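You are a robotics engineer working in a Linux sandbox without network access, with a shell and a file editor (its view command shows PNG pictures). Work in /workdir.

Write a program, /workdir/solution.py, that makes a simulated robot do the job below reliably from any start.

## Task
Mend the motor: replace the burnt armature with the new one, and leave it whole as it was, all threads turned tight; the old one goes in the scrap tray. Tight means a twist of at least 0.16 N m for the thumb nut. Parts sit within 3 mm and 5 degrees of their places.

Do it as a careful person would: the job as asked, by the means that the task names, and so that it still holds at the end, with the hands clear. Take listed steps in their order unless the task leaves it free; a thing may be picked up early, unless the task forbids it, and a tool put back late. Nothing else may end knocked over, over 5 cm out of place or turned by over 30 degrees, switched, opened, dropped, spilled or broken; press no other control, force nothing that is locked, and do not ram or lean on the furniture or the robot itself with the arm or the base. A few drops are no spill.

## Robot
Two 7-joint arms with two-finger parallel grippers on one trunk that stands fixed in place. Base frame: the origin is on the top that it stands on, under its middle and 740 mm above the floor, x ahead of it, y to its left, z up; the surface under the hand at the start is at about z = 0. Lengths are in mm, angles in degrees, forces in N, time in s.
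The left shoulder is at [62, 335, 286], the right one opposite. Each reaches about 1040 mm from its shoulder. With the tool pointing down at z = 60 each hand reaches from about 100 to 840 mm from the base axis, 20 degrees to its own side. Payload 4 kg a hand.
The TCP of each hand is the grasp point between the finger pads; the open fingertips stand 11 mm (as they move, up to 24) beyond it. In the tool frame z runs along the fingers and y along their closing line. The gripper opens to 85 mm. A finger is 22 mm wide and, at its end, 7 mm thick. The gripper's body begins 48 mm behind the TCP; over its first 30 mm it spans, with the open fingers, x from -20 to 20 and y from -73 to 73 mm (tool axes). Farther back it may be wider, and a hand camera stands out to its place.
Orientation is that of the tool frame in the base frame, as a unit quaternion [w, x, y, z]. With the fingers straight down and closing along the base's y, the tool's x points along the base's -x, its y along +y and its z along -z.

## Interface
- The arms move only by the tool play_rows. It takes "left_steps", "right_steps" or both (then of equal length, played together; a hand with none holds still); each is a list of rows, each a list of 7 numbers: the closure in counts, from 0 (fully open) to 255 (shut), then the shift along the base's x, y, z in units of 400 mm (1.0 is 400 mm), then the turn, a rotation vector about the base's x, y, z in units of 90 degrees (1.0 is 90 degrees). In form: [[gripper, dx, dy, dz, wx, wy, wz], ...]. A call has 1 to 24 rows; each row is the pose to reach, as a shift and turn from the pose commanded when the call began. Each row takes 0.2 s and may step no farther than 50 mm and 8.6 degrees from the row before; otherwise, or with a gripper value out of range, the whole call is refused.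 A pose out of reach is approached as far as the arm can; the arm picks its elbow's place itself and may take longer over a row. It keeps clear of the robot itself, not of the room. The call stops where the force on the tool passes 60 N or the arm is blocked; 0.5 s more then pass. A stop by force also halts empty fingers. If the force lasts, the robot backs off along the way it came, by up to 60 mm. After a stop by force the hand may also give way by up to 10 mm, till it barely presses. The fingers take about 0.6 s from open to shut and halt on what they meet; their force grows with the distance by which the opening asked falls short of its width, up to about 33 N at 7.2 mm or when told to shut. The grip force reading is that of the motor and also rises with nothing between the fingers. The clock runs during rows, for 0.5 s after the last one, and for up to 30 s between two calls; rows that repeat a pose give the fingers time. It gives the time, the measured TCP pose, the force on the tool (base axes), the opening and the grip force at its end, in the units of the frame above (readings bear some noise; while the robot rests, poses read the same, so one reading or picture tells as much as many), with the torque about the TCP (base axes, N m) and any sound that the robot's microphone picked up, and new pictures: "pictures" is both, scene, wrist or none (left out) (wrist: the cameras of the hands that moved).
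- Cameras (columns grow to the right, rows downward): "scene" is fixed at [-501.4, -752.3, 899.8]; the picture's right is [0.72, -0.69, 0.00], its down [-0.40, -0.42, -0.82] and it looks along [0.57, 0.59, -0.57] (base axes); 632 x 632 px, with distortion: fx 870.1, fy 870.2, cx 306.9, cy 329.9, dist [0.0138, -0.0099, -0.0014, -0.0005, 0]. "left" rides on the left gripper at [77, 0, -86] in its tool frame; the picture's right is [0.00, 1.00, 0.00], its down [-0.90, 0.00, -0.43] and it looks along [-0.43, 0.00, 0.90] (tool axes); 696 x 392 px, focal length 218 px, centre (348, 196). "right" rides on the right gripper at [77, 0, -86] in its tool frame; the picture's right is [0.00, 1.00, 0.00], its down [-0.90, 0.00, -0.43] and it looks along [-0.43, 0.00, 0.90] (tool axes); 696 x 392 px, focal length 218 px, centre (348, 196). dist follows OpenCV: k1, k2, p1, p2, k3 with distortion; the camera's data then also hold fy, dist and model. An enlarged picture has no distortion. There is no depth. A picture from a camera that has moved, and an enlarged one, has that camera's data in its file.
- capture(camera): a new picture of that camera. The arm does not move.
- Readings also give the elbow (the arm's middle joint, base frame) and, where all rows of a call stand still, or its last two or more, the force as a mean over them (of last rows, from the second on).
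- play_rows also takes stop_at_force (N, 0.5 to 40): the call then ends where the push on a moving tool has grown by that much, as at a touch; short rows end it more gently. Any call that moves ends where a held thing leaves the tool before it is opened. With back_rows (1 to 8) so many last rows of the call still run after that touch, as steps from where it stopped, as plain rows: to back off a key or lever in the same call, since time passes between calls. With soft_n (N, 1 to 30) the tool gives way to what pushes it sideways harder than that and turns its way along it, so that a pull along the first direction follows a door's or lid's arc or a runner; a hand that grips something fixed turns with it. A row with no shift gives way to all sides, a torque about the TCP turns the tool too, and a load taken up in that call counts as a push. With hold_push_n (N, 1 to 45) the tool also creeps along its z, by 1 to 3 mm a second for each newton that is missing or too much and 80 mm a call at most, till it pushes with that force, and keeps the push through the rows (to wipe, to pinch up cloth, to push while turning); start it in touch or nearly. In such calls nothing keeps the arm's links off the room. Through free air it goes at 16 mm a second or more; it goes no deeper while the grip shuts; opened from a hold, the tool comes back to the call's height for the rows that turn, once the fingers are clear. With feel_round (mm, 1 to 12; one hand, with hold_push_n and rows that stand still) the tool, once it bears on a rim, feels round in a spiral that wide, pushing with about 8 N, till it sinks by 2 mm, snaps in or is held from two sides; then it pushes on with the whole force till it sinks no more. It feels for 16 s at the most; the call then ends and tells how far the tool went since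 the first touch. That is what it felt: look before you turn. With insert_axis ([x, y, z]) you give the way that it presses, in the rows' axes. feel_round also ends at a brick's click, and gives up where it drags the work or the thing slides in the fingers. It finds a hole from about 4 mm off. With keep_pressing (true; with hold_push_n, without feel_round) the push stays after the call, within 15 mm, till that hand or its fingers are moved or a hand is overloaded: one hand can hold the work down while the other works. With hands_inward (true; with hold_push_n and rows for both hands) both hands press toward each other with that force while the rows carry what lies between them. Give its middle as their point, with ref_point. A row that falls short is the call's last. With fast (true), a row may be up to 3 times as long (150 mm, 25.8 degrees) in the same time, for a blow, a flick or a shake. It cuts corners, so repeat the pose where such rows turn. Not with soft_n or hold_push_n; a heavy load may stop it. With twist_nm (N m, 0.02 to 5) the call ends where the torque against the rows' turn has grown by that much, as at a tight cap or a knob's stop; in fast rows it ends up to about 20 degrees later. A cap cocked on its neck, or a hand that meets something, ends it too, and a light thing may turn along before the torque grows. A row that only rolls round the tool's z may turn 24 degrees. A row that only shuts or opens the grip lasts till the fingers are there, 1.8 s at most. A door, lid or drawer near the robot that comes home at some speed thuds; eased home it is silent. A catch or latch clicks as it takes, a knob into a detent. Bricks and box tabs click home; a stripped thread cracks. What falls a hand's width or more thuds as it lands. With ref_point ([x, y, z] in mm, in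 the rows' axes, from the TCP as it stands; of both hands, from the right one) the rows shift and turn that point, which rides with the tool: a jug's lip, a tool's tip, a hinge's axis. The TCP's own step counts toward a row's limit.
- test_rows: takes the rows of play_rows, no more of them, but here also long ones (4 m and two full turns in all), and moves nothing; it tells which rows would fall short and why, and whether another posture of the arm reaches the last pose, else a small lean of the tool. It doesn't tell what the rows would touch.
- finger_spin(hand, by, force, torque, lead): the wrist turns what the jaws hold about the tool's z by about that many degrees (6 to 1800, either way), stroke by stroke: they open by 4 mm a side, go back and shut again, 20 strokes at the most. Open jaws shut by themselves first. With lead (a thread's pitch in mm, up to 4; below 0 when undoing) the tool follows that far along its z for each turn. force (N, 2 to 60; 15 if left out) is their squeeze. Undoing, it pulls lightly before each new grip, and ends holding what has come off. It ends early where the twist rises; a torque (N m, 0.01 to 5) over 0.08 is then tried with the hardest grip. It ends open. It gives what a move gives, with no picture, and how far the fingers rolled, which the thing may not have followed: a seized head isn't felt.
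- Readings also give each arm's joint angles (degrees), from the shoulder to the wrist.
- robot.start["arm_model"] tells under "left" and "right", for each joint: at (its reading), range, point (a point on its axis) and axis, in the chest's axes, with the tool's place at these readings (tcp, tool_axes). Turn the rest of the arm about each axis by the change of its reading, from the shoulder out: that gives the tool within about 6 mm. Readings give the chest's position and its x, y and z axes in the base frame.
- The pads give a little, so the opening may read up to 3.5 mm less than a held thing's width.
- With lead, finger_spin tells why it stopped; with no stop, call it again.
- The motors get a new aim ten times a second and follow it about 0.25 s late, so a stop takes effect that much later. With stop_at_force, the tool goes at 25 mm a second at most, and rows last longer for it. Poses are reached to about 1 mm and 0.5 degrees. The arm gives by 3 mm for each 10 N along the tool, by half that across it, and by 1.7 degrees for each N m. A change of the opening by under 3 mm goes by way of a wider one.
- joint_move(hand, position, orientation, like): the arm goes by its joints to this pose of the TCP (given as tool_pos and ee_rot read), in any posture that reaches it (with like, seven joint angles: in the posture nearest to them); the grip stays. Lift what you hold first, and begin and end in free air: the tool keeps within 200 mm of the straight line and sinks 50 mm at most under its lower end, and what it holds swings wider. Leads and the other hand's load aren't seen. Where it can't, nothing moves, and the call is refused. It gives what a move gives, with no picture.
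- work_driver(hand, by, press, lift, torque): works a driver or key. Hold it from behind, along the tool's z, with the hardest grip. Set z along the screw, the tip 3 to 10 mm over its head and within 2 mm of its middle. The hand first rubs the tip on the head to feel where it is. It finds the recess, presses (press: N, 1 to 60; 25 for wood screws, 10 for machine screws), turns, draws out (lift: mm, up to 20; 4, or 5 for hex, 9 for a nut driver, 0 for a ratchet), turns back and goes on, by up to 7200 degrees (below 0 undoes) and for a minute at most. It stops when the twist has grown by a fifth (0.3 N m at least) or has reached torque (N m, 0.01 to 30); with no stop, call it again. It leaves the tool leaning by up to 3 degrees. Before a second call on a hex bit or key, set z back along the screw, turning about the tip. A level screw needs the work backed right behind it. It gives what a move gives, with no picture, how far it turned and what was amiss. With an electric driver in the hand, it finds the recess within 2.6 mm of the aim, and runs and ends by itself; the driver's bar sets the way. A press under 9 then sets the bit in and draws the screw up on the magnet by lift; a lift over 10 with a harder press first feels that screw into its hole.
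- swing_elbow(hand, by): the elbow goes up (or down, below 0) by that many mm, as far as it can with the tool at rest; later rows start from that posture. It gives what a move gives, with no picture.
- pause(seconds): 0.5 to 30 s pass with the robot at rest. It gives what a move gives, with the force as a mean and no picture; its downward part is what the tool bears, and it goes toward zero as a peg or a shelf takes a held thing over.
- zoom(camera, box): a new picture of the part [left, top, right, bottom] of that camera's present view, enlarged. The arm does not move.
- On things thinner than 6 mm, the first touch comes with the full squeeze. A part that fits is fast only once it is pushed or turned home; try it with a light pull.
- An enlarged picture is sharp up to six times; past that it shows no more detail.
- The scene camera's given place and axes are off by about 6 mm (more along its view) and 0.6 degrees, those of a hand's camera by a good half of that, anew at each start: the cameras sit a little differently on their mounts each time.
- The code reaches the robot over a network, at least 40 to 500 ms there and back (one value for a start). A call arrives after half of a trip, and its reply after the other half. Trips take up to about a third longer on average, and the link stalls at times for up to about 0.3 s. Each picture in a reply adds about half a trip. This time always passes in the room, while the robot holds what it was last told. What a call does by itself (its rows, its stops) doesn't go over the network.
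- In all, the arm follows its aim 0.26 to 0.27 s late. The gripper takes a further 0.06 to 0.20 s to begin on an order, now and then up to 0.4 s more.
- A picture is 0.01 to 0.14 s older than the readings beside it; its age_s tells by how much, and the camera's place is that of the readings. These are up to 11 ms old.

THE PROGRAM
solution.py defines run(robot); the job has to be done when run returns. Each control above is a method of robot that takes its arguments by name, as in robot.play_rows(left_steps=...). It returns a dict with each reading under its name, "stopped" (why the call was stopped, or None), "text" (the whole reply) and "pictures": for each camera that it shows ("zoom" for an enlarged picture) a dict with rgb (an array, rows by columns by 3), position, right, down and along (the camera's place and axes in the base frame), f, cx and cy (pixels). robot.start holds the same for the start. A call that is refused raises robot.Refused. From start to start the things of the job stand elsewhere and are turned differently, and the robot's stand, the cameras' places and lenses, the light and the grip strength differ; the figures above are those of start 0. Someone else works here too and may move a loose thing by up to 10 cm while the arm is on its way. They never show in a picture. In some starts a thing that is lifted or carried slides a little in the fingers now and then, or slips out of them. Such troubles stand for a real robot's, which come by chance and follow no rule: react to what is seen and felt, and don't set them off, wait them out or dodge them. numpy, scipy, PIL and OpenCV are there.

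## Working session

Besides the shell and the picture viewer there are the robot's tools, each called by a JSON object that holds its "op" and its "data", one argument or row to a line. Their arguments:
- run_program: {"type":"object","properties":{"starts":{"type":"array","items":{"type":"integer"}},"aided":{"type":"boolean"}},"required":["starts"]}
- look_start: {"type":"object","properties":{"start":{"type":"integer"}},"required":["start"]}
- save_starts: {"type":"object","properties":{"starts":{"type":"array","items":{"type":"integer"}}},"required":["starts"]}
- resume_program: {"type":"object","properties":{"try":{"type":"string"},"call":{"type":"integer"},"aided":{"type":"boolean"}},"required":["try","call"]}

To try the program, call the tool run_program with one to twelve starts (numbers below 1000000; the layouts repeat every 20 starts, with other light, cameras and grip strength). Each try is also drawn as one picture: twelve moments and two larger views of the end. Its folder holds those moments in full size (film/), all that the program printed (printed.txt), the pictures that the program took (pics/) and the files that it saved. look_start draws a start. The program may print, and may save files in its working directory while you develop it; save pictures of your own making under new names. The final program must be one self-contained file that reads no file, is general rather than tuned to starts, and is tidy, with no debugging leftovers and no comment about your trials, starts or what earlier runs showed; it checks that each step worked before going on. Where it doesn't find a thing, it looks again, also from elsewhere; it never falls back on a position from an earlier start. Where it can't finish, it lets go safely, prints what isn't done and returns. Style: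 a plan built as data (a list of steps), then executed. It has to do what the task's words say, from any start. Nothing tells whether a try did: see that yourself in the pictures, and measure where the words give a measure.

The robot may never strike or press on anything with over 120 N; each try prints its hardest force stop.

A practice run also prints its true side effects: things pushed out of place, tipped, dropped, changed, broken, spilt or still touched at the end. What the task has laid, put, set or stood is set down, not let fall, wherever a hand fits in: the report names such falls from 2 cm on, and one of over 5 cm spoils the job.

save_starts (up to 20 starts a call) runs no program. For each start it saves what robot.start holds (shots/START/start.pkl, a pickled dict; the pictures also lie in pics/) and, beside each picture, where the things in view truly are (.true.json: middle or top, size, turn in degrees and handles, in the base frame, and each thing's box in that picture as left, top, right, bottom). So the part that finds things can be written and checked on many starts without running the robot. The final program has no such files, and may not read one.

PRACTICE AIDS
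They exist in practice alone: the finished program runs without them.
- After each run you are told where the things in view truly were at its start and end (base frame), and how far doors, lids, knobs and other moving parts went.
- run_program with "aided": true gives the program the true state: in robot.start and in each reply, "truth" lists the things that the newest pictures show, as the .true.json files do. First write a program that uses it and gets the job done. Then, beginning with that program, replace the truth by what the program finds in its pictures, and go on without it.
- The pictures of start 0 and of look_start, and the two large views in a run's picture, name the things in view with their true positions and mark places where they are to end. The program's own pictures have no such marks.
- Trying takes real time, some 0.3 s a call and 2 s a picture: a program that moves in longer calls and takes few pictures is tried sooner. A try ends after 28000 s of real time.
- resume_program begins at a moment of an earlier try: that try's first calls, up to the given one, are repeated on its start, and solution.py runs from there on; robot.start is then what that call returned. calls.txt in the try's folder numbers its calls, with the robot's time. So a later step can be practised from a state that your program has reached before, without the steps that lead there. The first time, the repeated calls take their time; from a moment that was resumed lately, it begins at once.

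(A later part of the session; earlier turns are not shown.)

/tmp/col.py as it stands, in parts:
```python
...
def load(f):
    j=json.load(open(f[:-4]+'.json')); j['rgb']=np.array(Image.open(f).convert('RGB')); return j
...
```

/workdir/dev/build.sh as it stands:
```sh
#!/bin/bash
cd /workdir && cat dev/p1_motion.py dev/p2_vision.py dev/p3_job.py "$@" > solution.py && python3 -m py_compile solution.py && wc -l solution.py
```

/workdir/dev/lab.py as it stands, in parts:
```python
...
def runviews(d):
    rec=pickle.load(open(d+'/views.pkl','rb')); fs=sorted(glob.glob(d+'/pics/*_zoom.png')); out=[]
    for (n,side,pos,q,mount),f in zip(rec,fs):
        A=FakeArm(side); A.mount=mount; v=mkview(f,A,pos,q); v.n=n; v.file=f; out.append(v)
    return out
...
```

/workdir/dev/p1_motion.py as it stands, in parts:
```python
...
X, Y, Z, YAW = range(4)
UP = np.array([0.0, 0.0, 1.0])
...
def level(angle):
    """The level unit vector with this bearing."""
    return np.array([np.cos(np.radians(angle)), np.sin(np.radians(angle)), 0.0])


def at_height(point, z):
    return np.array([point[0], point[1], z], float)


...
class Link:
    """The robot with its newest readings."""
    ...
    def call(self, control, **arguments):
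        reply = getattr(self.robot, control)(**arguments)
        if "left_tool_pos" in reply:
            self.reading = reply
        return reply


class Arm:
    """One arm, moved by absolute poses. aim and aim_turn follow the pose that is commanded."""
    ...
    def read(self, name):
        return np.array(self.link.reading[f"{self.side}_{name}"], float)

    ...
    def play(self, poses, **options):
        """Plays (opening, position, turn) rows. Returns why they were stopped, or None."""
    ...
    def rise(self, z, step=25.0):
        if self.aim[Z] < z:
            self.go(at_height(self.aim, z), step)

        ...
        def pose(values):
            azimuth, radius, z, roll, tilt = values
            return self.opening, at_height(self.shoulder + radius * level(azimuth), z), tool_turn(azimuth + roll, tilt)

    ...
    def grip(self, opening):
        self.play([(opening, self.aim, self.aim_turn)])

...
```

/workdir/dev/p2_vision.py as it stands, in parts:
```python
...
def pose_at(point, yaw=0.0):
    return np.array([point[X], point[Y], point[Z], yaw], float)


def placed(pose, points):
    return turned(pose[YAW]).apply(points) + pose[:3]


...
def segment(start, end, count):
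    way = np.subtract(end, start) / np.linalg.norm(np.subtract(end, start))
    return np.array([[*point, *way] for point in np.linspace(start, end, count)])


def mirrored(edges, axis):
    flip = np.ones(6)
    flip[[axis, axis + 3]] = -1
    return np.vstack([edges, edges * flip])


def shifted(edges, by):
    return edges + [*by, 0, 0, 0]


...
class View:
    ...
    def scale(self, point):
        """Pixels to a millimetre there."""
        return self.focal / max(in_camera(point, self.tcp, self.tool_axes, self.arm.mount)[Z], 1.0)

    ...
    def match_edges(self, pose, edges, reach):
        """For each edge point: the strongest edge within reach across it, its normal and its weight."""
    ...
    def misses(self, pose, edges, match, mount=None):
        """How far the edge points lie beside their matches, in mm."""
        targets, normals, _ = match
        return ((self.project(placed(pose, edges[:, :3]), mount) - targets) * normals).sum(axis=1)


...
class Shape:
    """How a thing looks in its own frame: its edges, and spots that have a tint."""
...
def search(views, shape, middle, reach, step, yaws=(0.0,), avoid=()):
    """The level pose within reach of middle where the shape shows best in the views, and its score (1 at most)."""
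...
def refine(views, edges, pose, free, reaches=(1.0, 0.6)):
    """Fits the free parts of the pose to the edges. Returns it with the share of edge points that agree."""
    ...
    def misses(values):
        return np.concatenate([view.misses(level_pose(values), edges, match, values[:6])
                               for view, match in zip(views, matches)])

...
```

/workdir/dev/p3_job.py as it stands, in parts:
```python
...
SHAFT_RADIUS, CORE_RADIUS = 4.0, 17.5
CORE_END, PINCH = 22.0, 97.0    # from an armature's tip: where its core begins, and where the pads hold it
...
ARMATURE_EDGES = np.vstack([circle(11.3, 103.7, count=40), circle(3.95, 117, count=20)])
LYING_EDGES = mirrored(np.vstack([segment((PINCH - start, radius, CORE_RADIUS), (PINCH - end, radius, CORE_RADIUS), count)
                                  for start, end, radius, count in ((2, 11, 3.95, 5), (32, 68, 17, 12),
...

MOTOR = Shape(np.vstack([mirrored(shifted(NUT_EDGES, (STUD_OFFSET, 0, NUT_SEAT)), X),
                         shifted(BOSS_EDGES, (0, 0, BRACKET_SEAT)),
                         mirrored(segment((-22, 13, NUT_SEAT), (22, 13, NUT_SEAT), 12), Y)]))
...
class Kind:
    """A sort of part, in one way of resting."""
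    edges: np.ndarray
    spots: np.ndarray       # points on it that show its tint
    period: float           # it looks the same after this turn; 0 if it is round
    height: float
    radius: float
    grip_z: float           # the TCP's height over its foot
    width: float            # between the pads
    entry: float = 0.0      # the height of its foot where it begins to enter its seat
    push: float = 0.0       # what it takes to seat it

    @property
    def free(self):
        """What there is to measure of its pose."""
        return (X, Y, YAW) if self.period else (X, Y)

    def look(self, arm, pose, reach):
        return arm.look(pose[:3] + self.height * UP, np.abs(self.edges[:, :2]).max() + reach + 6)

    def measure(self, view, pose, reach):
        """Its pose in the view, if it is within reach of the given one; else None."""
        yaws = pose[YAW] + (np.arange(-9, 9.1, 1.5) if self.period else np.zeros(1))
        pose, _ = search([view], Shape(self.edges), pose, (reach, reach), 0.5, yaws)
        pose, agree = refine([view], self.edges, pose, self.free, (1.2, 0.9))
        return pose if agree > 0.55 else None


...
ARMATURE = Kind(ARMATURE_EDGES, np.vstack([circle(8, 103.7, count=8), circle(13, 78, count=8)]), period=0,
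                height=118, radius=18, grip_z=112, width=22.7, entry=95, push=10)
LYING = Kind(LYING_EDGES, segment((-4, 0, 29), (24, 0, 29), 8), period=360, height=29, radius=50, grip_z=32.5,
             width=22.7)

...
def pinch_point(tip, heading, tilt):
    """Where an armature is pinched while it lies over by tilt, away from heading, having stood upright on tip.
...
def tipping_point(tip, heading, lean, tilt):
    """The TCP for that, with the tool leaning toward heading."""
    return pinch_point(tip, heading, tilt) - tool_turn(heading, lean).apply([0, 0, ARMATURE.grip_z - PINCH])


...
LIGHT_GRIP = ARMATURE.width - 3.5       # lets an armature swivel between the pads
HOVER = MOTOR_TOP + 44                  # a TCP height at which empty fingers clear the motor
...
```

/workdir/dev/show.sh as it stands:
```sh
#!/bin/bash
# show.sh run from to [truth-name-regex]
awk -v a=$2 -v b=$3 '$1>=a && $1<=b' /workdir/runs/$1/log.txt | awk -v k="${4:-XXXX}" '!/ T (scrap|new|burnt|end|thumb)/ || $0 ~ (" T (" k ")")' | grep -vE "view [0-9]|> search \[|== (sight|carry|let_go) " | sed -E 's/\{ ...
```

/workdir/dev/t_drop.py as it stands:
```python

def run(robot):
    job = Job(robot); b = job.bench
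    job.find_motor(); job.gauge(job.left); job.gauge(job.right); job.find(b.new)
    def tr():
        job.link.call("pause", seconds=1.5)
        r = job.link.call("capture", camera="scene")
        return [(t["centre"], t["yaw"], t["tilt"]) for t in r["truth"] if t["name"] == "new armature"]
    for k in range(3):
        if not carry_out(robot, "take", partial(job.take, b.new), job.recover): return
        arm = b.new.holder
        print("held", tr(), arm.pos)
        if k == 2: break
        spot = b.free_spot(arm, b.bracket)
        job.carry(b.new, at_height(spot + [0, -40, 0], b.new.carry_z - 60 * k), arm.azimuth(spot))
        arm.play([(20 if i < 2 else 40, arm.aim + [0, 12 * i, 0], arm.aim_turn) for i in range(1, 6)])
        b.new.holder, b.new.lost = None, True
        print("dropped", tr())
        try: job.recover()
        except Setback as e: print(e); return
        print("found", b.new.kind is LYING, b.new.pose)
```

View /workdir/pics/a.png

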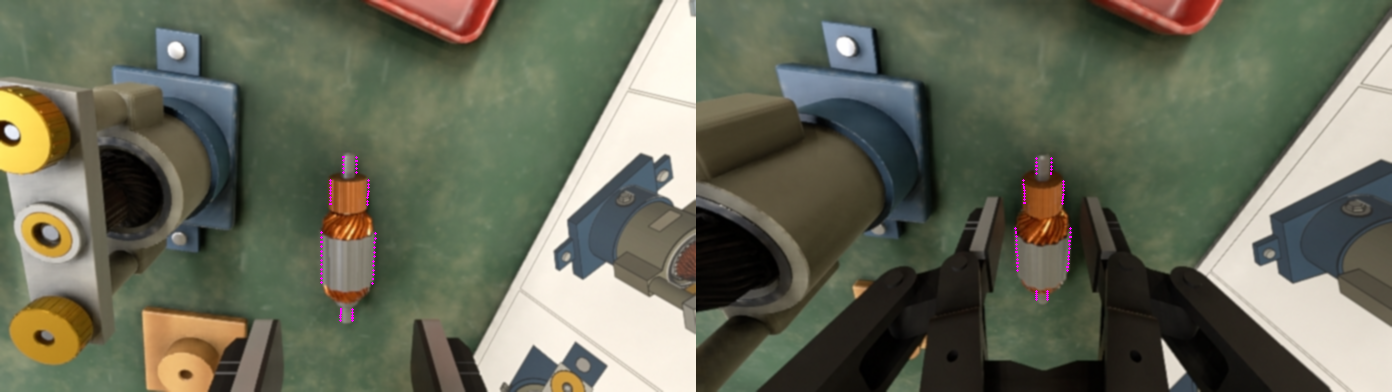

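```bash
cd /workdir && python3 - <<'E'
p='dev/p3_job.py'; s=open(p).read()
a=s.index("LYING_EDGES ="); b=s.index("\nMOTOR = Shape")
s=s[:a]+'''LYING_EDGES = shifted(mirrored(np.vstack(      # under the pinch, with x toward the tip
    [segment((-start, radius, 0), (-end, radius, 0), count)
     for start, end, radius, count in ((2, 10, 3.95, 4), (32, 68, 17, 10), (87, 102, 11.3, 7), (107, 116, 3.95, 5))]
    + [segment((-along, 0.7, radius - 0.2), (-along, 3.5, radius - 0.2), 3)
       for along, radius in ((30, 17), (69.5, 17), (103.7, 11.3))]), Y), (PINCH, 0, CORE_RADIUS))
'''+s[b:]
s=s.replace('''        return arm.look(pose[:3] + self.height * UP, np.abs(self.edges[:, :2]).max() + reach + 6)
''','''        low, high = self.edges[:, :3].min(axis=0), self.edges[:, :3].max(axis=0)
        return arm.look(placed(pose, (low + high) / 2), (high - low).max() / 2 + reach + 6)
''')
open(p,'w').write(s)
E
cat > /tmp/v.py <<'E'
exec(open('/workdir/dev/lab.py').read())
V=[v for v in runviews('/workdir/runs/019_start42') if 81<v.n<100]
P=pose_at((305.86,36.53,0),-82.35); print('true pinch',np.array([310,0,0])-38*level(-82))
for v in V:
    p,_=search([v],Shape(LYING.edges),P,(6,6),0.5,P[3]+np.arange(-9,9.1,1.5)); q,a=refine([v],LYING.edges,p,LYING.free,(1.2,.9))
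    m=v.match_edges(q,LYING.edges,1.5); d=v.misses(q,LYING.edges,m)
    print(v.n,v.tcp[2],round(v.scale(P[:3]),1),q,round(a,2),[round(float(np.median(np.r_[d[i:j],-d[35+i:35+j]])),1) for i,j in((0,4),(4,14),(14,21),(21,26))],d[26:35].round(1))
E
python3 /tmp/v.py
```

```text
true pinch [304.71  37.63   0.  ]
82 299.0 1.6 [305.13  37.15   0.   -81.78] 0.61 [0.3, -0.2, 0.0, 0.5] [-1.4 -0.9 -0.6  1.1  0.   0.   1.2 -0.2  0. ]
84 189.9 1.6 [305.77  37.34   0.   -82.35] 0.61 [0.2, 0.3, 0.5, 0.7] [-1.4 -0.8 -1.2  1.4  0.3  0.5  0.   0.   0. ]
86 60.9 1.6 [305.    36.99   0.   -81.79] 0.56 [0.0, -0.6, -0.4, -0.1] [ 0.5  0.3  0.3 -0.2  0.5  0.8 -0.3  0.   0. ]
90 298.8 1.6 [305.68  37.24   0.   -81.79] 0.6 [0.2, -0.2, 0.0, 0.5] [ 0.  -1.1 -0.5  1.4  0.3  0.6  1.2  0.   0. ]
92 188.6 1.6 [305.98  36.96   0.   -82.39] 0.66 [0.2, 0.2, 0.5, 0.7] [-1.4 -1.4 -1.4  1.4  0.3  0.3  0.   0.   0.3]
94 60.7 1.6 [304.78  36.86   0.   -81.8 ] 0.54 [-0.1, -0.6, -0.3, 0.0] [ 0.5  0.2  0.2  0.   0.5  0.8 -0.3 -0.2 -0.2]
98 300.8 1.6 [305.62  37.03   0.   -81.85] 0.64 [0.3, -0.2, 0.0, 0.6] [ 0.6 -1.4 -1.4  1.2  0.   0.2  1.1 -0.2  0. ]
```

```bash
cd /workdir && python3 - <<'E'
p='dev/p3_job.py'; s=open(p).read()
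s=s.replace('''    push: float = 0.0       # what it takes to seat it
''','''    push: float = 0.0       # what it takes to seat it
    leeway: float = 0.9     # how far to either side of its edges they are looked for
''')
s=s.replace("refine([view], self.edges, pose, self.free, (1.2, 0.9))","refine([view], self.edges, pose, self.free, (1.3 * self.leeway, self.leeway))")
s=s.replace('''grip_z=32.5,
             width=22.7)''','''grip_z=32.5,
             width=22.7, leeway=1.8)''')
open(p,'w').write(s)
E
sed -i 's/LYING.free,(1.2,.9))/LYING.free,(2.3,1.8))/' /tmp/v.py; python3 /tmp/v.py | cut -c1-70; dev/build.sh dev/hook.py dev/t_drop.py
```

```text
true pinch [304.71  37.63   0.  ]
82 299.0 1.6 [305.03  37.21   0.   -81.77] 0.84 [0.2, -0.3, 0.0, 0.6] 
84 189.9 1.6 [305.17  37.25   0.   -81.86] 0.86 [0.1, 0.4, 0.3, 0.7] [
86 60.9 1.6 [305.02  37.07   0.   -81.72] 0.93 [-0.2, -0.6, -0.5, 0.0]
90 298.8 1.6 [305.64  37.5    0.   -81.84] 0.84 [0.2, -0.2, 0.0, 0.5] 
92 188.6 1.6 [305.63  36.99   0.   -82.13] 0.8 [0.1, 0.3, 0.5, 0.7] [-
94 60.7 1.6 [304.81  36.88   0.   -81.79] 0.9 [-0.1, -0.6, -0.4, 0.0] 
98 300.8 1.6 [305.59  37.12   0.   -81.87] 0.84 [0.2, -0.2, 0.0, 0.6] 
1253 solution.py
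```

{"op": "run_program", "data": {
  "starts": [42],
  "aided": true
}}

```text
start 42: the program ran to its end; ended at 406 s after 245 calls; force stops 0; side effects: none; picture: runs/020_start42/film.png
truly, at the start (base frame, mm): new armature middle [190.0, -197.0, 59.0], turned 88.0 degrees; end bracket middle [200.0, 40.0, 129.0], turned -90.0 degrees; thumb nut middle [200.0, 76.0, 139.0], turned -90.0 degrees; thumb nut middle [200.0, 4.0, 139.0], turned -90.0 degrees; burnt armature middle [200.0, 40.0, 75.0], turned -90.0 degrees; scrap tray top [286.0, 190.0, 4.0], turned -104.0 degrees; scrap tray middle [286.0, 190.0, 14.0], turned -104.0 degrees; motor leaflet middle [535.0, 35.0, 133.0], turned -98.0 degrees; drill motor middle [350.0, 405.0, 53.0], turned 90.0 degrees; planet carrier middle [270.0, 365.0, 28.0], turned 140.0 degrees; planet carrier middle [190.0, 365.0, 28.0], turned 115.0 degrees; wooden armature block middle [210.0, -115.0, 14.0], turned -90.0 degrees; wooden parts board middle [270.0, 405.0, 28.0], turned -90.0 degrees; thrust washer middle [270.0, 445.0, 27.0], turned 90.0 degrees; output spindle middle [190.0, 445.0, 43.0], turned 90.0 degrees
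truly, at the end (base frame, mm): new armature middle [175.0, -332.0, 17.0], turned 145.0 degrees; end bracket middle [200.0, 40.0, 129.0], turned -90.0 degrees; thumb nut middle [200.0, 76.0, 139.0], turned -90.0 degrees; thumb nut middle [200.0, 4.0, 139.0], turned -90.0 degrees; burnt armature middle [200.0, 40.0, 75.0], turned -90.0 degrees; scrap tray top [286.0, 190.0, 4.0], turned -104.0 degrees; wooden armature block middle [210.0, -115.0, 14.0], turned -90.0 degrees
held [([190.0, -199.0, 219.0], 88.0, 0)] [ 190.8 -199.4  271.7]
dropped [([363.0, -9.0, 17.0], 147.0, 90)]
found True [ 383.99671319   21.78270117    0.         -122.86373012]
take: the new armature is not where it was
take: the new armature is not where it was
take: the new armature is not where it was
take: the new armature is not where it was
take: the left arm fell short of its aim
take: the left arm fell short of its aim
```

```bash
cd /workdir && W=190 dev/show.sh 020_start42 82 135 new | grep -vE "== (approach|reach_round|take|back_off|recover)" | awk '{k=$0; sub(/^ *[0-9]+ [0-9.]+ /,"",k); if ($0 ~ / T new/) { if (k==last) next; last=k } print}'
```

```text
 82 150.3 T new armature [363, -9, 17] 147.0 90
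 82 150.3 > refine [[384, 21.78, 0, -122.86], 0.63]
 82 150.3 == stand_up ['new armature']
 83 151.7 r 3 [382.6, 22.3, 377.2] F [-0.1, 0.1, -1.3] T [0.01, 0.03, 0] gap 85.3 0.2 J [24, 28, -44, 64, 19, 95, -15] 
 84 154.5 joint r 0 [463.5, -401.5, 379.9] F [0.5, 0.6, -0.2] T [0.01, -0.02, 0.01] gap 85.3 0.1 J [-12, 13, -2, 78, 0, 89, 0] 
 85 159.6 l 23 [384, 20.9, 190.1] F [0.3, -1.2, 0.2] T [-0.02, 0.01, 0] gap 38.3 0.0 J [22, 30, -33, 95, 18, 60, 62] 
 86 159.6 > refine [[383.23, 21.75, 0, -122.71], 0.73]
 87 161.6 l 6 [383.1, 22.1, 62.9] F [0.5, 0.3, -0.9] T [-0.01, -0.01, -0.01] gap 38.3 0.0 J [26, 41, -27, 104, 27, 41, 55] 
 88 161.6 > refine [[383.85, 21.87, 0, -122.99], 0.61]
 89 163.9 l 8 6.0 [382.8, 20.4, 32.6] F [0, 0.4, 0.6] T [-0.01, -0.03, 0.03] gap 38.3 0.0 J [28, 44, -24, 105, 29, 37, 53] 
 90 163.9 > refine [[383.53, 21.77, 0, -121.72], 0.63]
 91 164.8 l 1 [382.9, 22, 33.7] F [0, -0.9, -1.1] T [-0.03, -0.01, 0] gap 38.3 0.0 J [27, 44, -24, 106, 29, 37, 53] 
 92 165.6 l 1 [384.6, 22, 32.5] F [0.3, 0.5, -0.4] T [0, 0.01, 0.01] gap 38.3 0.1 J [27, 44, -24, 105, 29, 37, 54] 
 93 166.4 l 1 [382.6, 22.2, 33.3] F [-0.4, -1.1, -0.3] T [0.01, 0, -0.01] gap 38.3 0.1 J [28, 44, -24, 106, 29, 37, 53] 
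 94 167.2 l 1 [384.5, 22.1, 32.3] F [-0.1, -0.1, -0.4] T [0, 0, -0.01] gap 38.3 0.0 J [27, 44, -24, 105, 29, 37, 54] 
 95 167.9 l 1 [384.3, 22.1, 32.2] F [-0.9, 0.2, -0.4] T [0.01, 0, 0.01] gap 38.3 0.1 J [27, 44, -24, 106, 29, 37, 54] 
 96 168.9 l 1 [384.3, 22.1, 32.2] F [0.6, -0.6, 0.3] T [0.03, -0.04, -0.03] gap 26.6 0.0 J [27, 44, -24, 106, 29, 37, 54] 
 97 169.8 l 1 [384.2, 22.2, 32.2] F [-1, 0.7, 0.9] T [0.01, -0.05, -0.01] gap 22.9 15.0 J [27, 44, -24, 106, 29, 37, 54] 
 97 169.8 T new armature [363, -10, 17] 146.0 90
 98 175.2 l 24 10.0 [353.1, -26.6, 102.1] F [-0.1, -0.1, -3.6] T [0.08, -0.06, -0.01] gap 22.9 14.1 J [32, 38, -29, 100, 24, 48, 51] 
 98 175.2 T new armature [332, -58, 85] 146.0 87
 99 178.3 l 12 10.0 [327.5, -67.3, 112.3] F [-0.7, -0.1, -3.6] T [0.09, -0.07, -0.02] gap 22.9 14.1 J [38, 39, -29, 95, 23, 52, 47] 
 99 178.3 T new armature [307, -99, 95] 146.0 87
 100 179.3 l 1 [327.4, -67.5, 112.9] F [0.6, -0.3, -1.6] T [0, -0.02, -0.03] gap 34.3 0.0 J [38, 39, -29, 95, 23, 52, 47] ['heard: thud']
 100 179.3 T new armature [320, -80, 17] 148.0 90
 101 181.5 l 8 [327.4, -69.2, 191.7] F [0.8, 0.1, -0.5] T [0.04, 0, 0] gap 34.3 0.2 J [36, 33, -32, 89, 19, 63, 50] 
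 102 182.5 l 2 [325.4, -66.4, 261.2] F [0.3, -0.3, 0.3] T [-0.01, -0.01, 0.03] gap 34.3 0.1 J [35, 29, -34, 82, 16, 74, 53] 
 103 184.0 l 4 [324.7, -68.5, 379.7] F [-0.9, -0.1, -0.4] T [0.03, 0.01, 0.02] gap 34.3 0.0 J [37, 26, -34, 63, 15, 94, 55] 
 104 187.5 joint l 0 [463.5, 401.9, 380.2] F [-0.6, 0.6, -0.6] T [-0.02, 0, -0.01] gap 34.3 0.0 J [-8, 13, 3, 78, -1, 89, 1] 
 105 191.1 r 15 [327.6, -67.1, 190] F [-0.6, 1, -0.9] T [-0.03, 0.02, -0.02] gap 38.5 0.0 J [24, 19, -26, 109, 11, 54, 4] 
 106 191.1 > refine [[327.32, -67.96, 0, 0], 0.45]
 106 191.1 !! sight Setback('the new armature is not where it was')
 106 191.1 !! reach_round Setback('the new armature is not where it was')
 106 191.1 !! take Setback('the new armature is not where it was')
 106 191.1 == find ['new armature']
 107 192.3 r 3 [325.8, -67.3, 301.3] F [0.2, -0.7, -0.5] T [0, -0.01, 0] gap 38.5 0.0 J [22, 12, -28, 96, 6, 74, 9] 
 108 193.5 r 3 [327.9, -67.3, 301.3] F [-0.2, -0.6, 0.3] T [-0.02, 0.02, 0.02] gap 38.5 0.1 J [24, 12, -25, 96, 5, 74, -5] 
 109 193.5 > refine [[331.52, -79.24, 0, 0], 0.3]
 110 194.7 r 3 [328.7, -69.4, 380.2] F [-0.1, 0.6, -0.2] T [0, -0.01, 0.01] gap 38.5 0.0 J [23, 10, -25, 84, 4, 88, -4] 
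 111 197.2 joint r 0 [463.5, -401.4, 379.9] F [0.3, 0.6, -1.1] T [-0.02, 0.03, -0.01] gap 38.5 0.0 J [-10, 13, 0, 78, 0, 89, 0] 
 112 199.5 r 9 [310.2, -250.3, 339.7] F [-0.3, -0.1, 0] T [-0.01, -0.01, 0.01] gap 38.5 0.1 J [4, -6, -12, 106, -1, 80, -15] 
 114 201.8 r 8 [254.5, -50.2, 339.6] F [0.1, 0.2, 0] T [-0.01, 0.04, 0] gap 38.5 0.0 J [26, 6, -33, 95, 3, 80, -59] 
 116 204.0 r 7 [251.4, 150.1, 341.6] F [-0.8, -0.3, -0.8] T [0.01, 0, 0.05] gap 38.5 0.1 J [52, 32, -32, 61, 16, 91, -79] 
 118 209.3 r 8 [341.1, -50.4, 298.8] F [0.4, -0.3, -0.3] T [0, 0.01, -0.02] gap 38.5 0.0 J [12, 18, -44, 92, 13, 75, -13] 
 119 209.3 > refine [[340.5, -48.67, 0, -123.42], 0.76]
 119 209.3 == stand_up ['new armature']
 120 210.8 r 4 [341.1, -47.8, 190.3] F [0, 0.1, 0.3] T [-0.01, 0.02, 0] gap 38.5 0.2 J [13, 26, -44, 105, 21, 58, -9] 
 121 210.8 > refine [[340.21, -48.45, 0, -122.34], 0.66]
 122 212.8 r 6 [340.7, -44.7, 61.7] F [0.2, -0.4, -0.4] T [-0.02, -0.02, 0.05] gap 38.5 0.0 J [22, 38, -33, 113, 33, 38, -19] 
 123 213.5 r 1 [340.2, -47.9, 61.7] F [0, 1.3, 0.1] T [-0.01, 0.01, -0.01] gap 38.5 0.0 J [22, 38, -33, 114, 33, 37, -19] 
 124 213.5 > refine [[339.88, -48.33, 0, -122.15], 0.64]
 125 215.8 r 8 6.0 [339.5, -51.8, 32] F [-0.3, 0, -0.2] T [-0.01, 0.02, -0.03] gap 38.5 0.2 J [23, 42, -30, 116, 38, 33, -22] 
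 126 215.8 > refine [[339.87, -48.45, 0, -121.24], 0.66]
 127 216.8 r 1 [339.5, -49, 32.2] F [0.3, -0.5, 0.3] T [-0.03, -0.03, -0.03] gap 38.5 0.0 J [24, 42, -30, 115, 38, 33, -22] 
 128 217.5 r 1 [340.2, -48.2, 32.1] F [0, 0.1, -0.4] T [-0.02, 0.04, 0.01] gap 38.5 0.0 J [24, 42, -30, 115, 38, 33, -22] 
 129 218.5 r 1 [340.2, -48.2, 32] F [0.3, 0, 0.2] T [-0.03, 0.03, 0.01] gap 26.3 0.0 J [24, 42, -30, 115, 38, 33, -22] 
 130 219.5 r 1 [340.2, -48.2, 32.1] F [0.7, -0.4, -1] T [-0.01, 0.04, 0.03] gap 23.0 12.0 J [24, 42, -30, 115, 38, 33, -22] 
 131 224.8 r 24 10.0 [310.6, -95, 101] F [-0.5, -0.3, -3.9] T [0.13, -0.05, -0.04] gap 22.3 14.0 J [14, 29, -38, 122, 29, 39, -15] 
 131 224.8 T new armature [291, -127, 80] 141.0 80
 132 227.8 r 12 10.0 [285.7, -137.4, 112] F [0.5, 0.1, -4.2] T [0.12, -0.07, -0.03] gap 22.3 14.3 J [8, 23, -41, 129, 26, 36, -11] 
 132 227.8 T new armature [266, -169, 91] 141.0 80
 133 228.8 r 1 [285.8, -136.6, 111.5] F [0.7, 1.3, 1] T [0.01, -0.02, -0.01] gap 35.2 0.1 J [8, 24, -41, 129, 26, 36, -11] 
 133 228.8 T new armature [279, -146, 17] 149.0 90
 134 230.9 r 8 [284.2, -136.5, 190.2] F [0.1, 0, -0.2] T [0.04, 0, 0.01] gap 35.2 0.1 J [-4, 14, -52, 121, 14, 51, 2] 
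 135 232.2 r 3 [284.7, -136.9, 188.8] F [0.2, -0.6, -0.3] T [0, 0, 0.01] gap 39.1 0.0 J [-1, 13, -49, 121, 12, 51, -10] 
```

```bash
cd /workdir
cat > dev/t_stand.py <<'E'

def run(robot):
    st = _pk.load(open("/workdir/shots/2/start.pkl", "rb")) if False else None
    class R:
        Refused = robot.Refused
        def __getattr__(s, n): return getattr(robot, n)
    r = R(); r.start = dict(robot.start)
    link = Link(r); arm = Arm.__new__(Arm); arm.link, arm.side, arm.sign = link, "left", -1
    arm.opening = 26.7; arm.aim, arm.aim_turn = arm.pos, arm.turn
    def tr(tag):
        rep = link.call("capture", camera="scene")
        print(tag, [(t["centre"], t["yaw"], t["tilt"]) for t in rep["truth"] if t["name"] == "new armature"], arm.pos, arm.force, arm.gap, arm.read("gripper_force"))
    pose = pose_at((383.5, 21.8, 0), -122.9); heading = pose[YAW]
    tip = at_height(pose[:3] - pinch_point(np.zeros(3), heading, 90), 0); print(tip)
    arm.grip(LIGHT_GRIP); tr("firm")
    g = arm.gap; arm.grip(g + 3); arm.grip(g - 1.2); tr("light")
    for a, b in ((90, 70), (70, 50), (50, 30), (30, 15), (15, 0)):
        arm.play([(arm.opening, tipping_point(tip, heading, 0, tilt) - 1.0 * UP, arm.aim_turn) for tilt in np.linspace(a, b, 7)[1:]]); tr(b)
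    arm.grip(ARMATURE.width + 12); tr("open")
    arm.rise(HOVER, 10); tr("up")
E
dev/build.sh dev/hook.py dev/t_stand.py
```

```text
1252 solution.py
```

{"op": "resume_program", "data": {
  "try": "020_start42",
  "call": 96,
  "aided": true
}}

```text
start 42: the program crashed; ended at 176 s after 8 calls; force stops 0; side effects: mr armature is still touched; picture: runs/021_start42/film.png
truly, at the start (base frame, mm): new armature middle [190.0, -197.0, 59.0], turned 88.0 degrees; end bracket middle [200.0, 40.0, 129.0], turned -90.0 degrees; thumb nut middle [200.0, 76.0, 139.0], turned -90.0 degrees; thumb nut middle [200.0, 4.0, 139.0], turned -90.0 degrees; burnt armature middle [200.0, 40.0, 75.0], turned -90.0 degrees; scrap tray top [286.0, 190.0, 4.0], turned -104.0 degrees; scrap tray middle [286.0, 190.0, 14.0], turned -104.0 degrees; motor leaflet middle [535.0, 35.0, 133.0], turned -98.0 degrees; drill motor middle [350.0, 405.0, 53.0], turned 90.0 degrees; planet carrier middle [270.0, 365.0, 28.0], turned 140.0 degrees; planet carrier middle [190.0, 365.0, 28.0], turned 115.0 degrees; wooden armature block middle [210.0, -115.0, 14.0], turned -90.0 degrees; wooden parts board middle [270.0, 405.0, 28.0], turned -90.0 degrees; thrust washer middle [270.0, 445.0, 27.0], turned 90.0 degrees; output spindle middle [190.0, 445.0, 43.0], turned 90.0 degrees
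truly, at the end (base frame, mm): new armature middle [355.0, -21.0, 31.0], turned 130.0 degrees; end bracket middle [200.0, 40.0, 129.0], turned -90.0 degrees; thumb nut middle [200.0, 76.0, 139.0], turned -90.0 degrees; thumb nut middle [200.0, 4.0, 139.0], turned -90.0 degrees; burnt armature middle [200.0, 40.0, 75.0], turned -90.0 degrees; scrap tray top [286.0, 190.0, 4.0], turned -104.0 degrees; motor leaflet middle [535.0, 35.0, 133.0], turned -98.0 degrees; scrap tray middle [286.0, 190.0, 14.0], turned -104.0 degrees; wooden armature block middle [210.0, -115.0, 14.0], turned -90.0 degrees; planet carrier middle [270.0, 365.0, 28.0], turned 140.0 degrees; drill motor middle [350.0, 405.0, 53.0], turned 90.0 degrees; planet carrier middle [190.0, 365.0, 28.0], turned 115.0 degrees; wooden parts board middle [270.0, 405.0, 28.0], turned -90.0 degrees
[326.56889787 -66.20208527   0.        ]
firm [([363.0, -10.0, 17.0], 146.0, 90)] [384.4  22.3  32.6] [0.13 0.13 0.25] 22.7 14.8
light [([363.0, -10.0, 17.0], 146.0, 90)] [384.3  22.3  32.6] [-0.14  0.23  0.4 ] 22.9 3.0
70 [([358.0, -17.0, 27.0], 135.0, 66)] [377.7  13.1  55.4] [ 0.2  0.  -2.2] 22.9 3.6
Traceback (most recent call last):
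  File "solution.py", line 1250, in run
    arm.play([(arm.opening, tipping_point(tip, heading, 0, tilt) - 1.0 * UP, arm.aim_turn) for tilt in np.linspace(a, b, 7)[1:]]); tr(b)
    ~~~~~~~~^^^^^^^^^^^^^^^^^^^^^^^^^^^^^^^^^^^^^^^^^^^^^^^^^^^^^^^^^^^^^^^^^^^^^^^^^^^^^^^^^^^^^^^^^^^^^^^^^^^^^^^^^^^^^^^^^^^^^
  File "solution.py", line 170, in play
    raise Setback(f"what the {self.side} hand held has slipped out")
<run_path>.Setback: what the left hand held has slipped out
```

```bash
cd /workdir && ls && ls dev && cat dev/build.sh && wc -l dev/p*.py && cat dev/p1_motion.py
```

```text
__pycache__
dev
pics
runs
shots
solution.py
start0
base.py
build.sh
hook.py
lab.py
mont.py
p1_motion.py
p2_vision.py
p3_job.py
p3_old.py
show.sh
slides.py
sol_016.py
sol_017.py
t_drop.py
t_stand.py
t_swing.py
tight.py
#!/bin/bash
cd /workdir && cat dev/p1_motion.py dev/p2_vision.py dev/p3_job.py "$@" > solution.py && python3 -m py_compile solution.py && wc -l solution.py
  268 dev/p1_motion.py
  214 dev/p2_vision.py
  703 dev/p3_job.py
  565 dev/p3_old.py
 1750 total
"""Mend the motor: swap the burnt armature for the new one and close the motor up again.

Lengths are in mm, angles in degrees, forces in N, twists in N m, all in the base frame.
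"""
from dataclasses import dataclass
from functools import partial
from typing import Callable

import cv2
import numpy as np
from scipy.ndimage import distance_transform_edt
from scipy.optimize import least_squares
from scipy.spatial.transform import Rotation

X, Y, Z, YAW = range(4)
UP = np.array([0.0, 0.0, 1.0])


class Setback(Exception):
    """A step did not work; the step may be begun again."""


def wrap(angle, period=360.0):
    """The smallest turn that does the same as angle to a thing that looks the same after each period."""
    return (angle + period / 2) % period - period / 2


def bearing(vector):
    return float(np.degrees(np.arctan2(vector[1], vector[0])))


def level(angle):
    """The level unit vector with this bearing."""
    return np.array([np.cos(np.radians(angle)), np.sin(np.radians(angle)), 0.0])


def at_height(point, z):
    return np.array([point[0], point[1], z], float)


def apart(a, b):
    """The level distance between two points."""
    return float(np.hypot(a[0] - b[0], a[1] - b[1]))


def turned(angle):
    return Rotation.from_euler("z", angle, degrees=True)


def tool_turn(heading, lean=0.0):
    """The tool pointing down with its camera toward heading, the fingers leaning that way by lean."""
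    cos, sin = np.cos(np.radians(lean)), np.sin(np.radians(lean))
    x, z = cos * level(heading) + sin * UP, sin * level(heading) - cos * UP
    return Rotation.from_matrix(np.column_stack([x, np.cross(z, x), z]))


def in_camera(points, tcp, tool_axes, mount):
    """The points in the axes (right, down, along) of a camera; mount is its place and rotation vector on the tool."""
    return ((points - tcp) @ tool_axes - mount[:3]) @ Rotation.from_rotvec(mount[3:], degrees=True).as_matrix()


# ---------------------------------------------------------------------------------------------
# The arms
# ---------------------------------------------------------------------------------------------

WRIST_TO_TCP = 309.5
FULL_GAP = 85.0
ROLL_RANGE = 140.0      # how far the last joint is used, either way
ROLL_STEP = 12.0        # per row; the last joint does this alone, faster rolls swing the elbow
HIGH = 380.0            # a TCP height above everything on the bench
PARKED_JOINTS = [-10.0, 13.0, 0.0, 78.0, 0.0, 89.0, 0.0]


class Link:
    """The robot with its newest readings."""

    def __init__(self, robot):
        self.robot = robot
        self.reading = robot.start

    def call(self, control, **arguments):
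        reply = getattr(self.robot, control)(**arguments)
        if "left_tool_pos" in reply:
            self.reading = reply
        return reply


class Arm:
    """One arm, moved by absolute poses. aim and aim_turn follow the pose that is commanded."""

    def __init__(self, link, side):
        self.link, self.side = link, side
        self.sign = 1.0 if side == "right" else -1.0
        points = np.array(link.robot.start["arm_model"][side]["point"], float)
        self.shoulder = at_height(points[0], points[1][2]) + link.reading["chest position"]
        self.opening = self.gap
        self.aim, self.aim_turn = self.pos, self.turn
        self.camera = link.robot.start["pictures"][side]
        axes = Rotation.from_matrix(np.transpose([self.camera[name] for name in ("right", "down", "along")]))
        self.mount = np.append(self.turn.inv().apply(self.camera["position"] - self.pos),
                               (self.turn.inv() * axes).as_rotvec(degrees=True))

    def read(self, name):
        return np.array(self.link.reading[f"{self.side}_{name}"], float)

    @property
    def pos(self):
        return self.read("tool_pos")

    @property
    def turn(self):
        return Rotation.from_quat(self.read("ee_rot")[[1, 2, 3, 0]])

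    @property
    def gap(self):
        return float(self.read("finger_gap"))

    @property
    def force(self):
        mean = f"{self.side}_mean force" in self.link.reading
        return self.read("mean force" if mean else "contact_force")

    @property
    def heading(self):
        return bearing(self.aim_turn.apply([0, 1, 0])) + 90.0

    def azimuth(self, point):
        return bearing(np.subtract(point[:2], self.shoulder[:2]))

    def roll(self, point, heading):
        """About how far the last joint is from its middle in this pose."""
        return wrap(heading - self.azimuth(point))

    def toward(self, point, nearest, farthest, z):
        """The place at height z over point, or as near to that as these distances from the shoulder allow."""
        out = np.clip(apart(point, self.shoulder), nearest, farthest)
        return at_height(self.shoulder + out * level(self.azimuth(point)), z)

    def reaches(self, point, heading, lean=0.0):
        wrist = point - tool_turn(heading, lean).apply([0, 0, WRIST_TO_TCP])
        return (268 < np.linalg.norm(wrist - self.shoulder) < 712 and apart(wrist, self.shoulder) > 190
                and abs(self.roll(wrist, heading)) <= ROLL_RANGE)

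    def play(self, poses, **options):
        """Plays (opening, position, turn) rows. Returns why they were stopped, or None."""
        for first in range(0, len(poses), 24):
            part = poses[first:first + 24]
            rows, before = [], np.zeros(3)
            for opening, point, turn in part:
                swing = (turn * self.aim_turn.inv()).as_rotvec(degrees=True)
                if np.linalg.norm(swing - before) > 180:
                    swing *= 1 - 360 / np.linalg.norm(swing)
                before = swing
                rows.append([float(np.clip(255 * (1 - opening / FULL_GAP), 0, 255)),
                             *((point - self.aim) / 400).tolist(), *(swing / 90).tolist()])
            reply = self.link.call("play_rows", **{f"{self.side}_steps": rows}, **options)
            self.opening, end, end_turn = part[-1]
            stopped = reply["stopped"]
            fell_short = "out of reach" in reply["text"] and np.linalg.norm(self.pos - end) > 3
            if stopped and "on the row's line" in stopped:
                way = (end - self.aim) / max(np.linalg.norm(end - self.aim), 1e-9)
                self.aim = self.aim + way * (way @ (self.pos - self.aim))
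                if (end_turn * self.aim_turn.inv()).magnitude() > 1e-3:
                    self.aim_turn = self.turn
            elif stopped or fell_short or "hold_push_n" in options:
                self.aim, self.aim_turn = self.pos, self.turn
            else:
                self.aim, self.aim_turn = end, end_turn
            if stopped and "left the tool" in stopped:
                raise Setback(f"what the {self.side} hand held has slipped out")
            if fell_short and not stopped:
                raise Setback(f"the {self.side} arm fell short of its aim")
            if stopped:
                return stopped
        return None

    def line(self, point, step=25.0, turn=None, **options):
        """A straight move, in rows of at most step."""
        point, start, start_turn = np.asarray(point, float), self.aim, self.aim_turn
        swing = np.zeros(3) if turn is None else (turn * start_turn.inv()).as_rotvec()
        count = max(np.linalg.norm(point - start) / step, np.degrees(np.linalg.norm(swing)) / 6, 1)
        shares = np.linspace(0, 1, int(np.ceil(count)) + 1)[1:]
        return self.play([(self.opening, start + (point - start) * share,
                           Rotation.from_rotvec(swing * share) * start_turn) for share in shares], **options)

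    def go(self, point, step=25.0, turn=None):
        """A straight move through free air."""
        if self.line(point, step, turn):
            raise Setback(f"the {self.side} hand met something on its way")

    def feel(self, z, force, step=1.5):
        """Goes straight up or down to z, or till it touches something. Tells whether it did."""
        return bool(self.line(at_height(self.aim, z), step, stop_at_force=force))

    def rise(self, z, step=25.0):
        if self.aim[Z] < z:
            self.go(at_height(self.aim, z), step)

    def travel(self, point, heading, lean=0.0, step=40.0):
        """Swings round the shoulder to a pose, with a soft start and end."""
        def polar(where, way, tilt):
            return np.array([self.azimuth(where), apart(where, self.shoulder), where[Z], self.roll(where, way), tilt])

        def pose(values):
            azimuth, radius, z, roll, tilt = values
            return self.opening, at_height(self.shoulder + radius * level(azimuth), z), tool_turn(azimuth + roll, tilt)

        tilt_now = np.degrees(np.arcsin(self.aim_turn.apply([1, 0, 0])[2]))
        start, end = polar(self.aim, self.heading, tilt_now), polar(point, heading, lean)
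        change = end - start
        length = np.linalg.norm([np.radians(change[0]) * max(start[1], end[1]), change[1], change[2]])
        angle = np.hypot(change[0] + change[3], change[4])
        count = int(np.ceil(1.3 * max(length / step, angle / 7.5, 1)))
        speeds = np.minimum(1, np.minimum(np.arange(count) + 0.5, count - 0.5 - np.arange(count)) / (0.2 * count))
        poses = [pose(start + change * share) for share in np.cumsum(speeds) / speeds.sum()]
        if self.play(poses):
            raise Setback(f"the {self.side} hand met something on its way")
        self.trim()

    def trim(self):
        """The joints stick a little, so no one reading gives the commanded pose: leans toward each."""
        self.aim = self.aim + 0.35 * (self.pos - self.aim)
        self.aim_turn = Rotation.from_rotvec(0.35 * (self.turn * self.aim_turn.inv()).as_rotvec()) * self.aim_turn

    def align(self, point, within=0.45):
        """Brings the measured TCP over point. The joints stick, so small errors are taken by halves."""
        for _ in range(5):
            miss = apart(self.pos, point)
            if miss < within:
                break
            self.go(self.aim + at_height(point - self.pos, 0) * max(0.5, 1 - 0.5 / miss), 5)
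        self.aim = at_height(self.pos, self.aim[Z])

    def grip(self, opening):
        self.play([(opening, self.aim, self.aim_turn)])

    def rolling(self, opening, roll, lift=0.0):
        """The rows that turn the last joint to roll on the spot, rising by lift meanwhile."""
        start = self.roll(self.aim, self.heading)
        shares = np.linspace(0, 1, int(np.ceil(abs(roll - start) / ROLL_STEP)) + 1)[1:]
        return [(opening, self.aim + lift * share * UP, turned((roll - start) * share) * self.aim_turn)
                for share in shares]

    def look(self, point, radius):
        """An enlarged picture of what lies within radius of point."""
        local = in_camera(point, self.pos, self.turn.as_matrix(), self.mount)
        size = np.array(self.camera["rgb"].shape[1::-1])
        middle = self.camera["f"] * local[:2] / local[Z] + [self.camera["cx"], self.camera["cy"]]
        half = max(self.camera["f"] * radius * np.linalg.norm(local) / local[Z] ** 2, 25)
        middle = np.clip(middle, 10, size - 10)
        box = np.append(np.maximum(middle - half, 0), np.minimum(middle + half, size))
        reply = self.link.call("zoom", camera=self.side, box=[int(edge) for edge in box])
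        return View(reply["pictures"]["zoom"], self)

    def park(self):
        """Draws the hand up and takes it aside by the joints, which sets the elbow upright again."""
        azimuth = -10.0 * self.sign
        point = at_height(self.shoulder + 410 * level(azimuth), HIGH)
        if np.linalg.norm(self.pos - point) < 10:
            return
        self.rise(260, 40)
        self.travel(self.toward(self.aim, 260, 480, HIGH), self.heading)
        try:
            self.link.call("joint_move", hand=self.side, position=point.tolist(), like=PARKED_JOINTS,
                           orientation=tool_turn(azimuth).as_quat()[[3, 0, 1, 2]].tolist())
            self.aim, self.aim_turn = self.pos, self.turn
        except self.link.robot.Refused:
            self.travel(point, azimuth)
```

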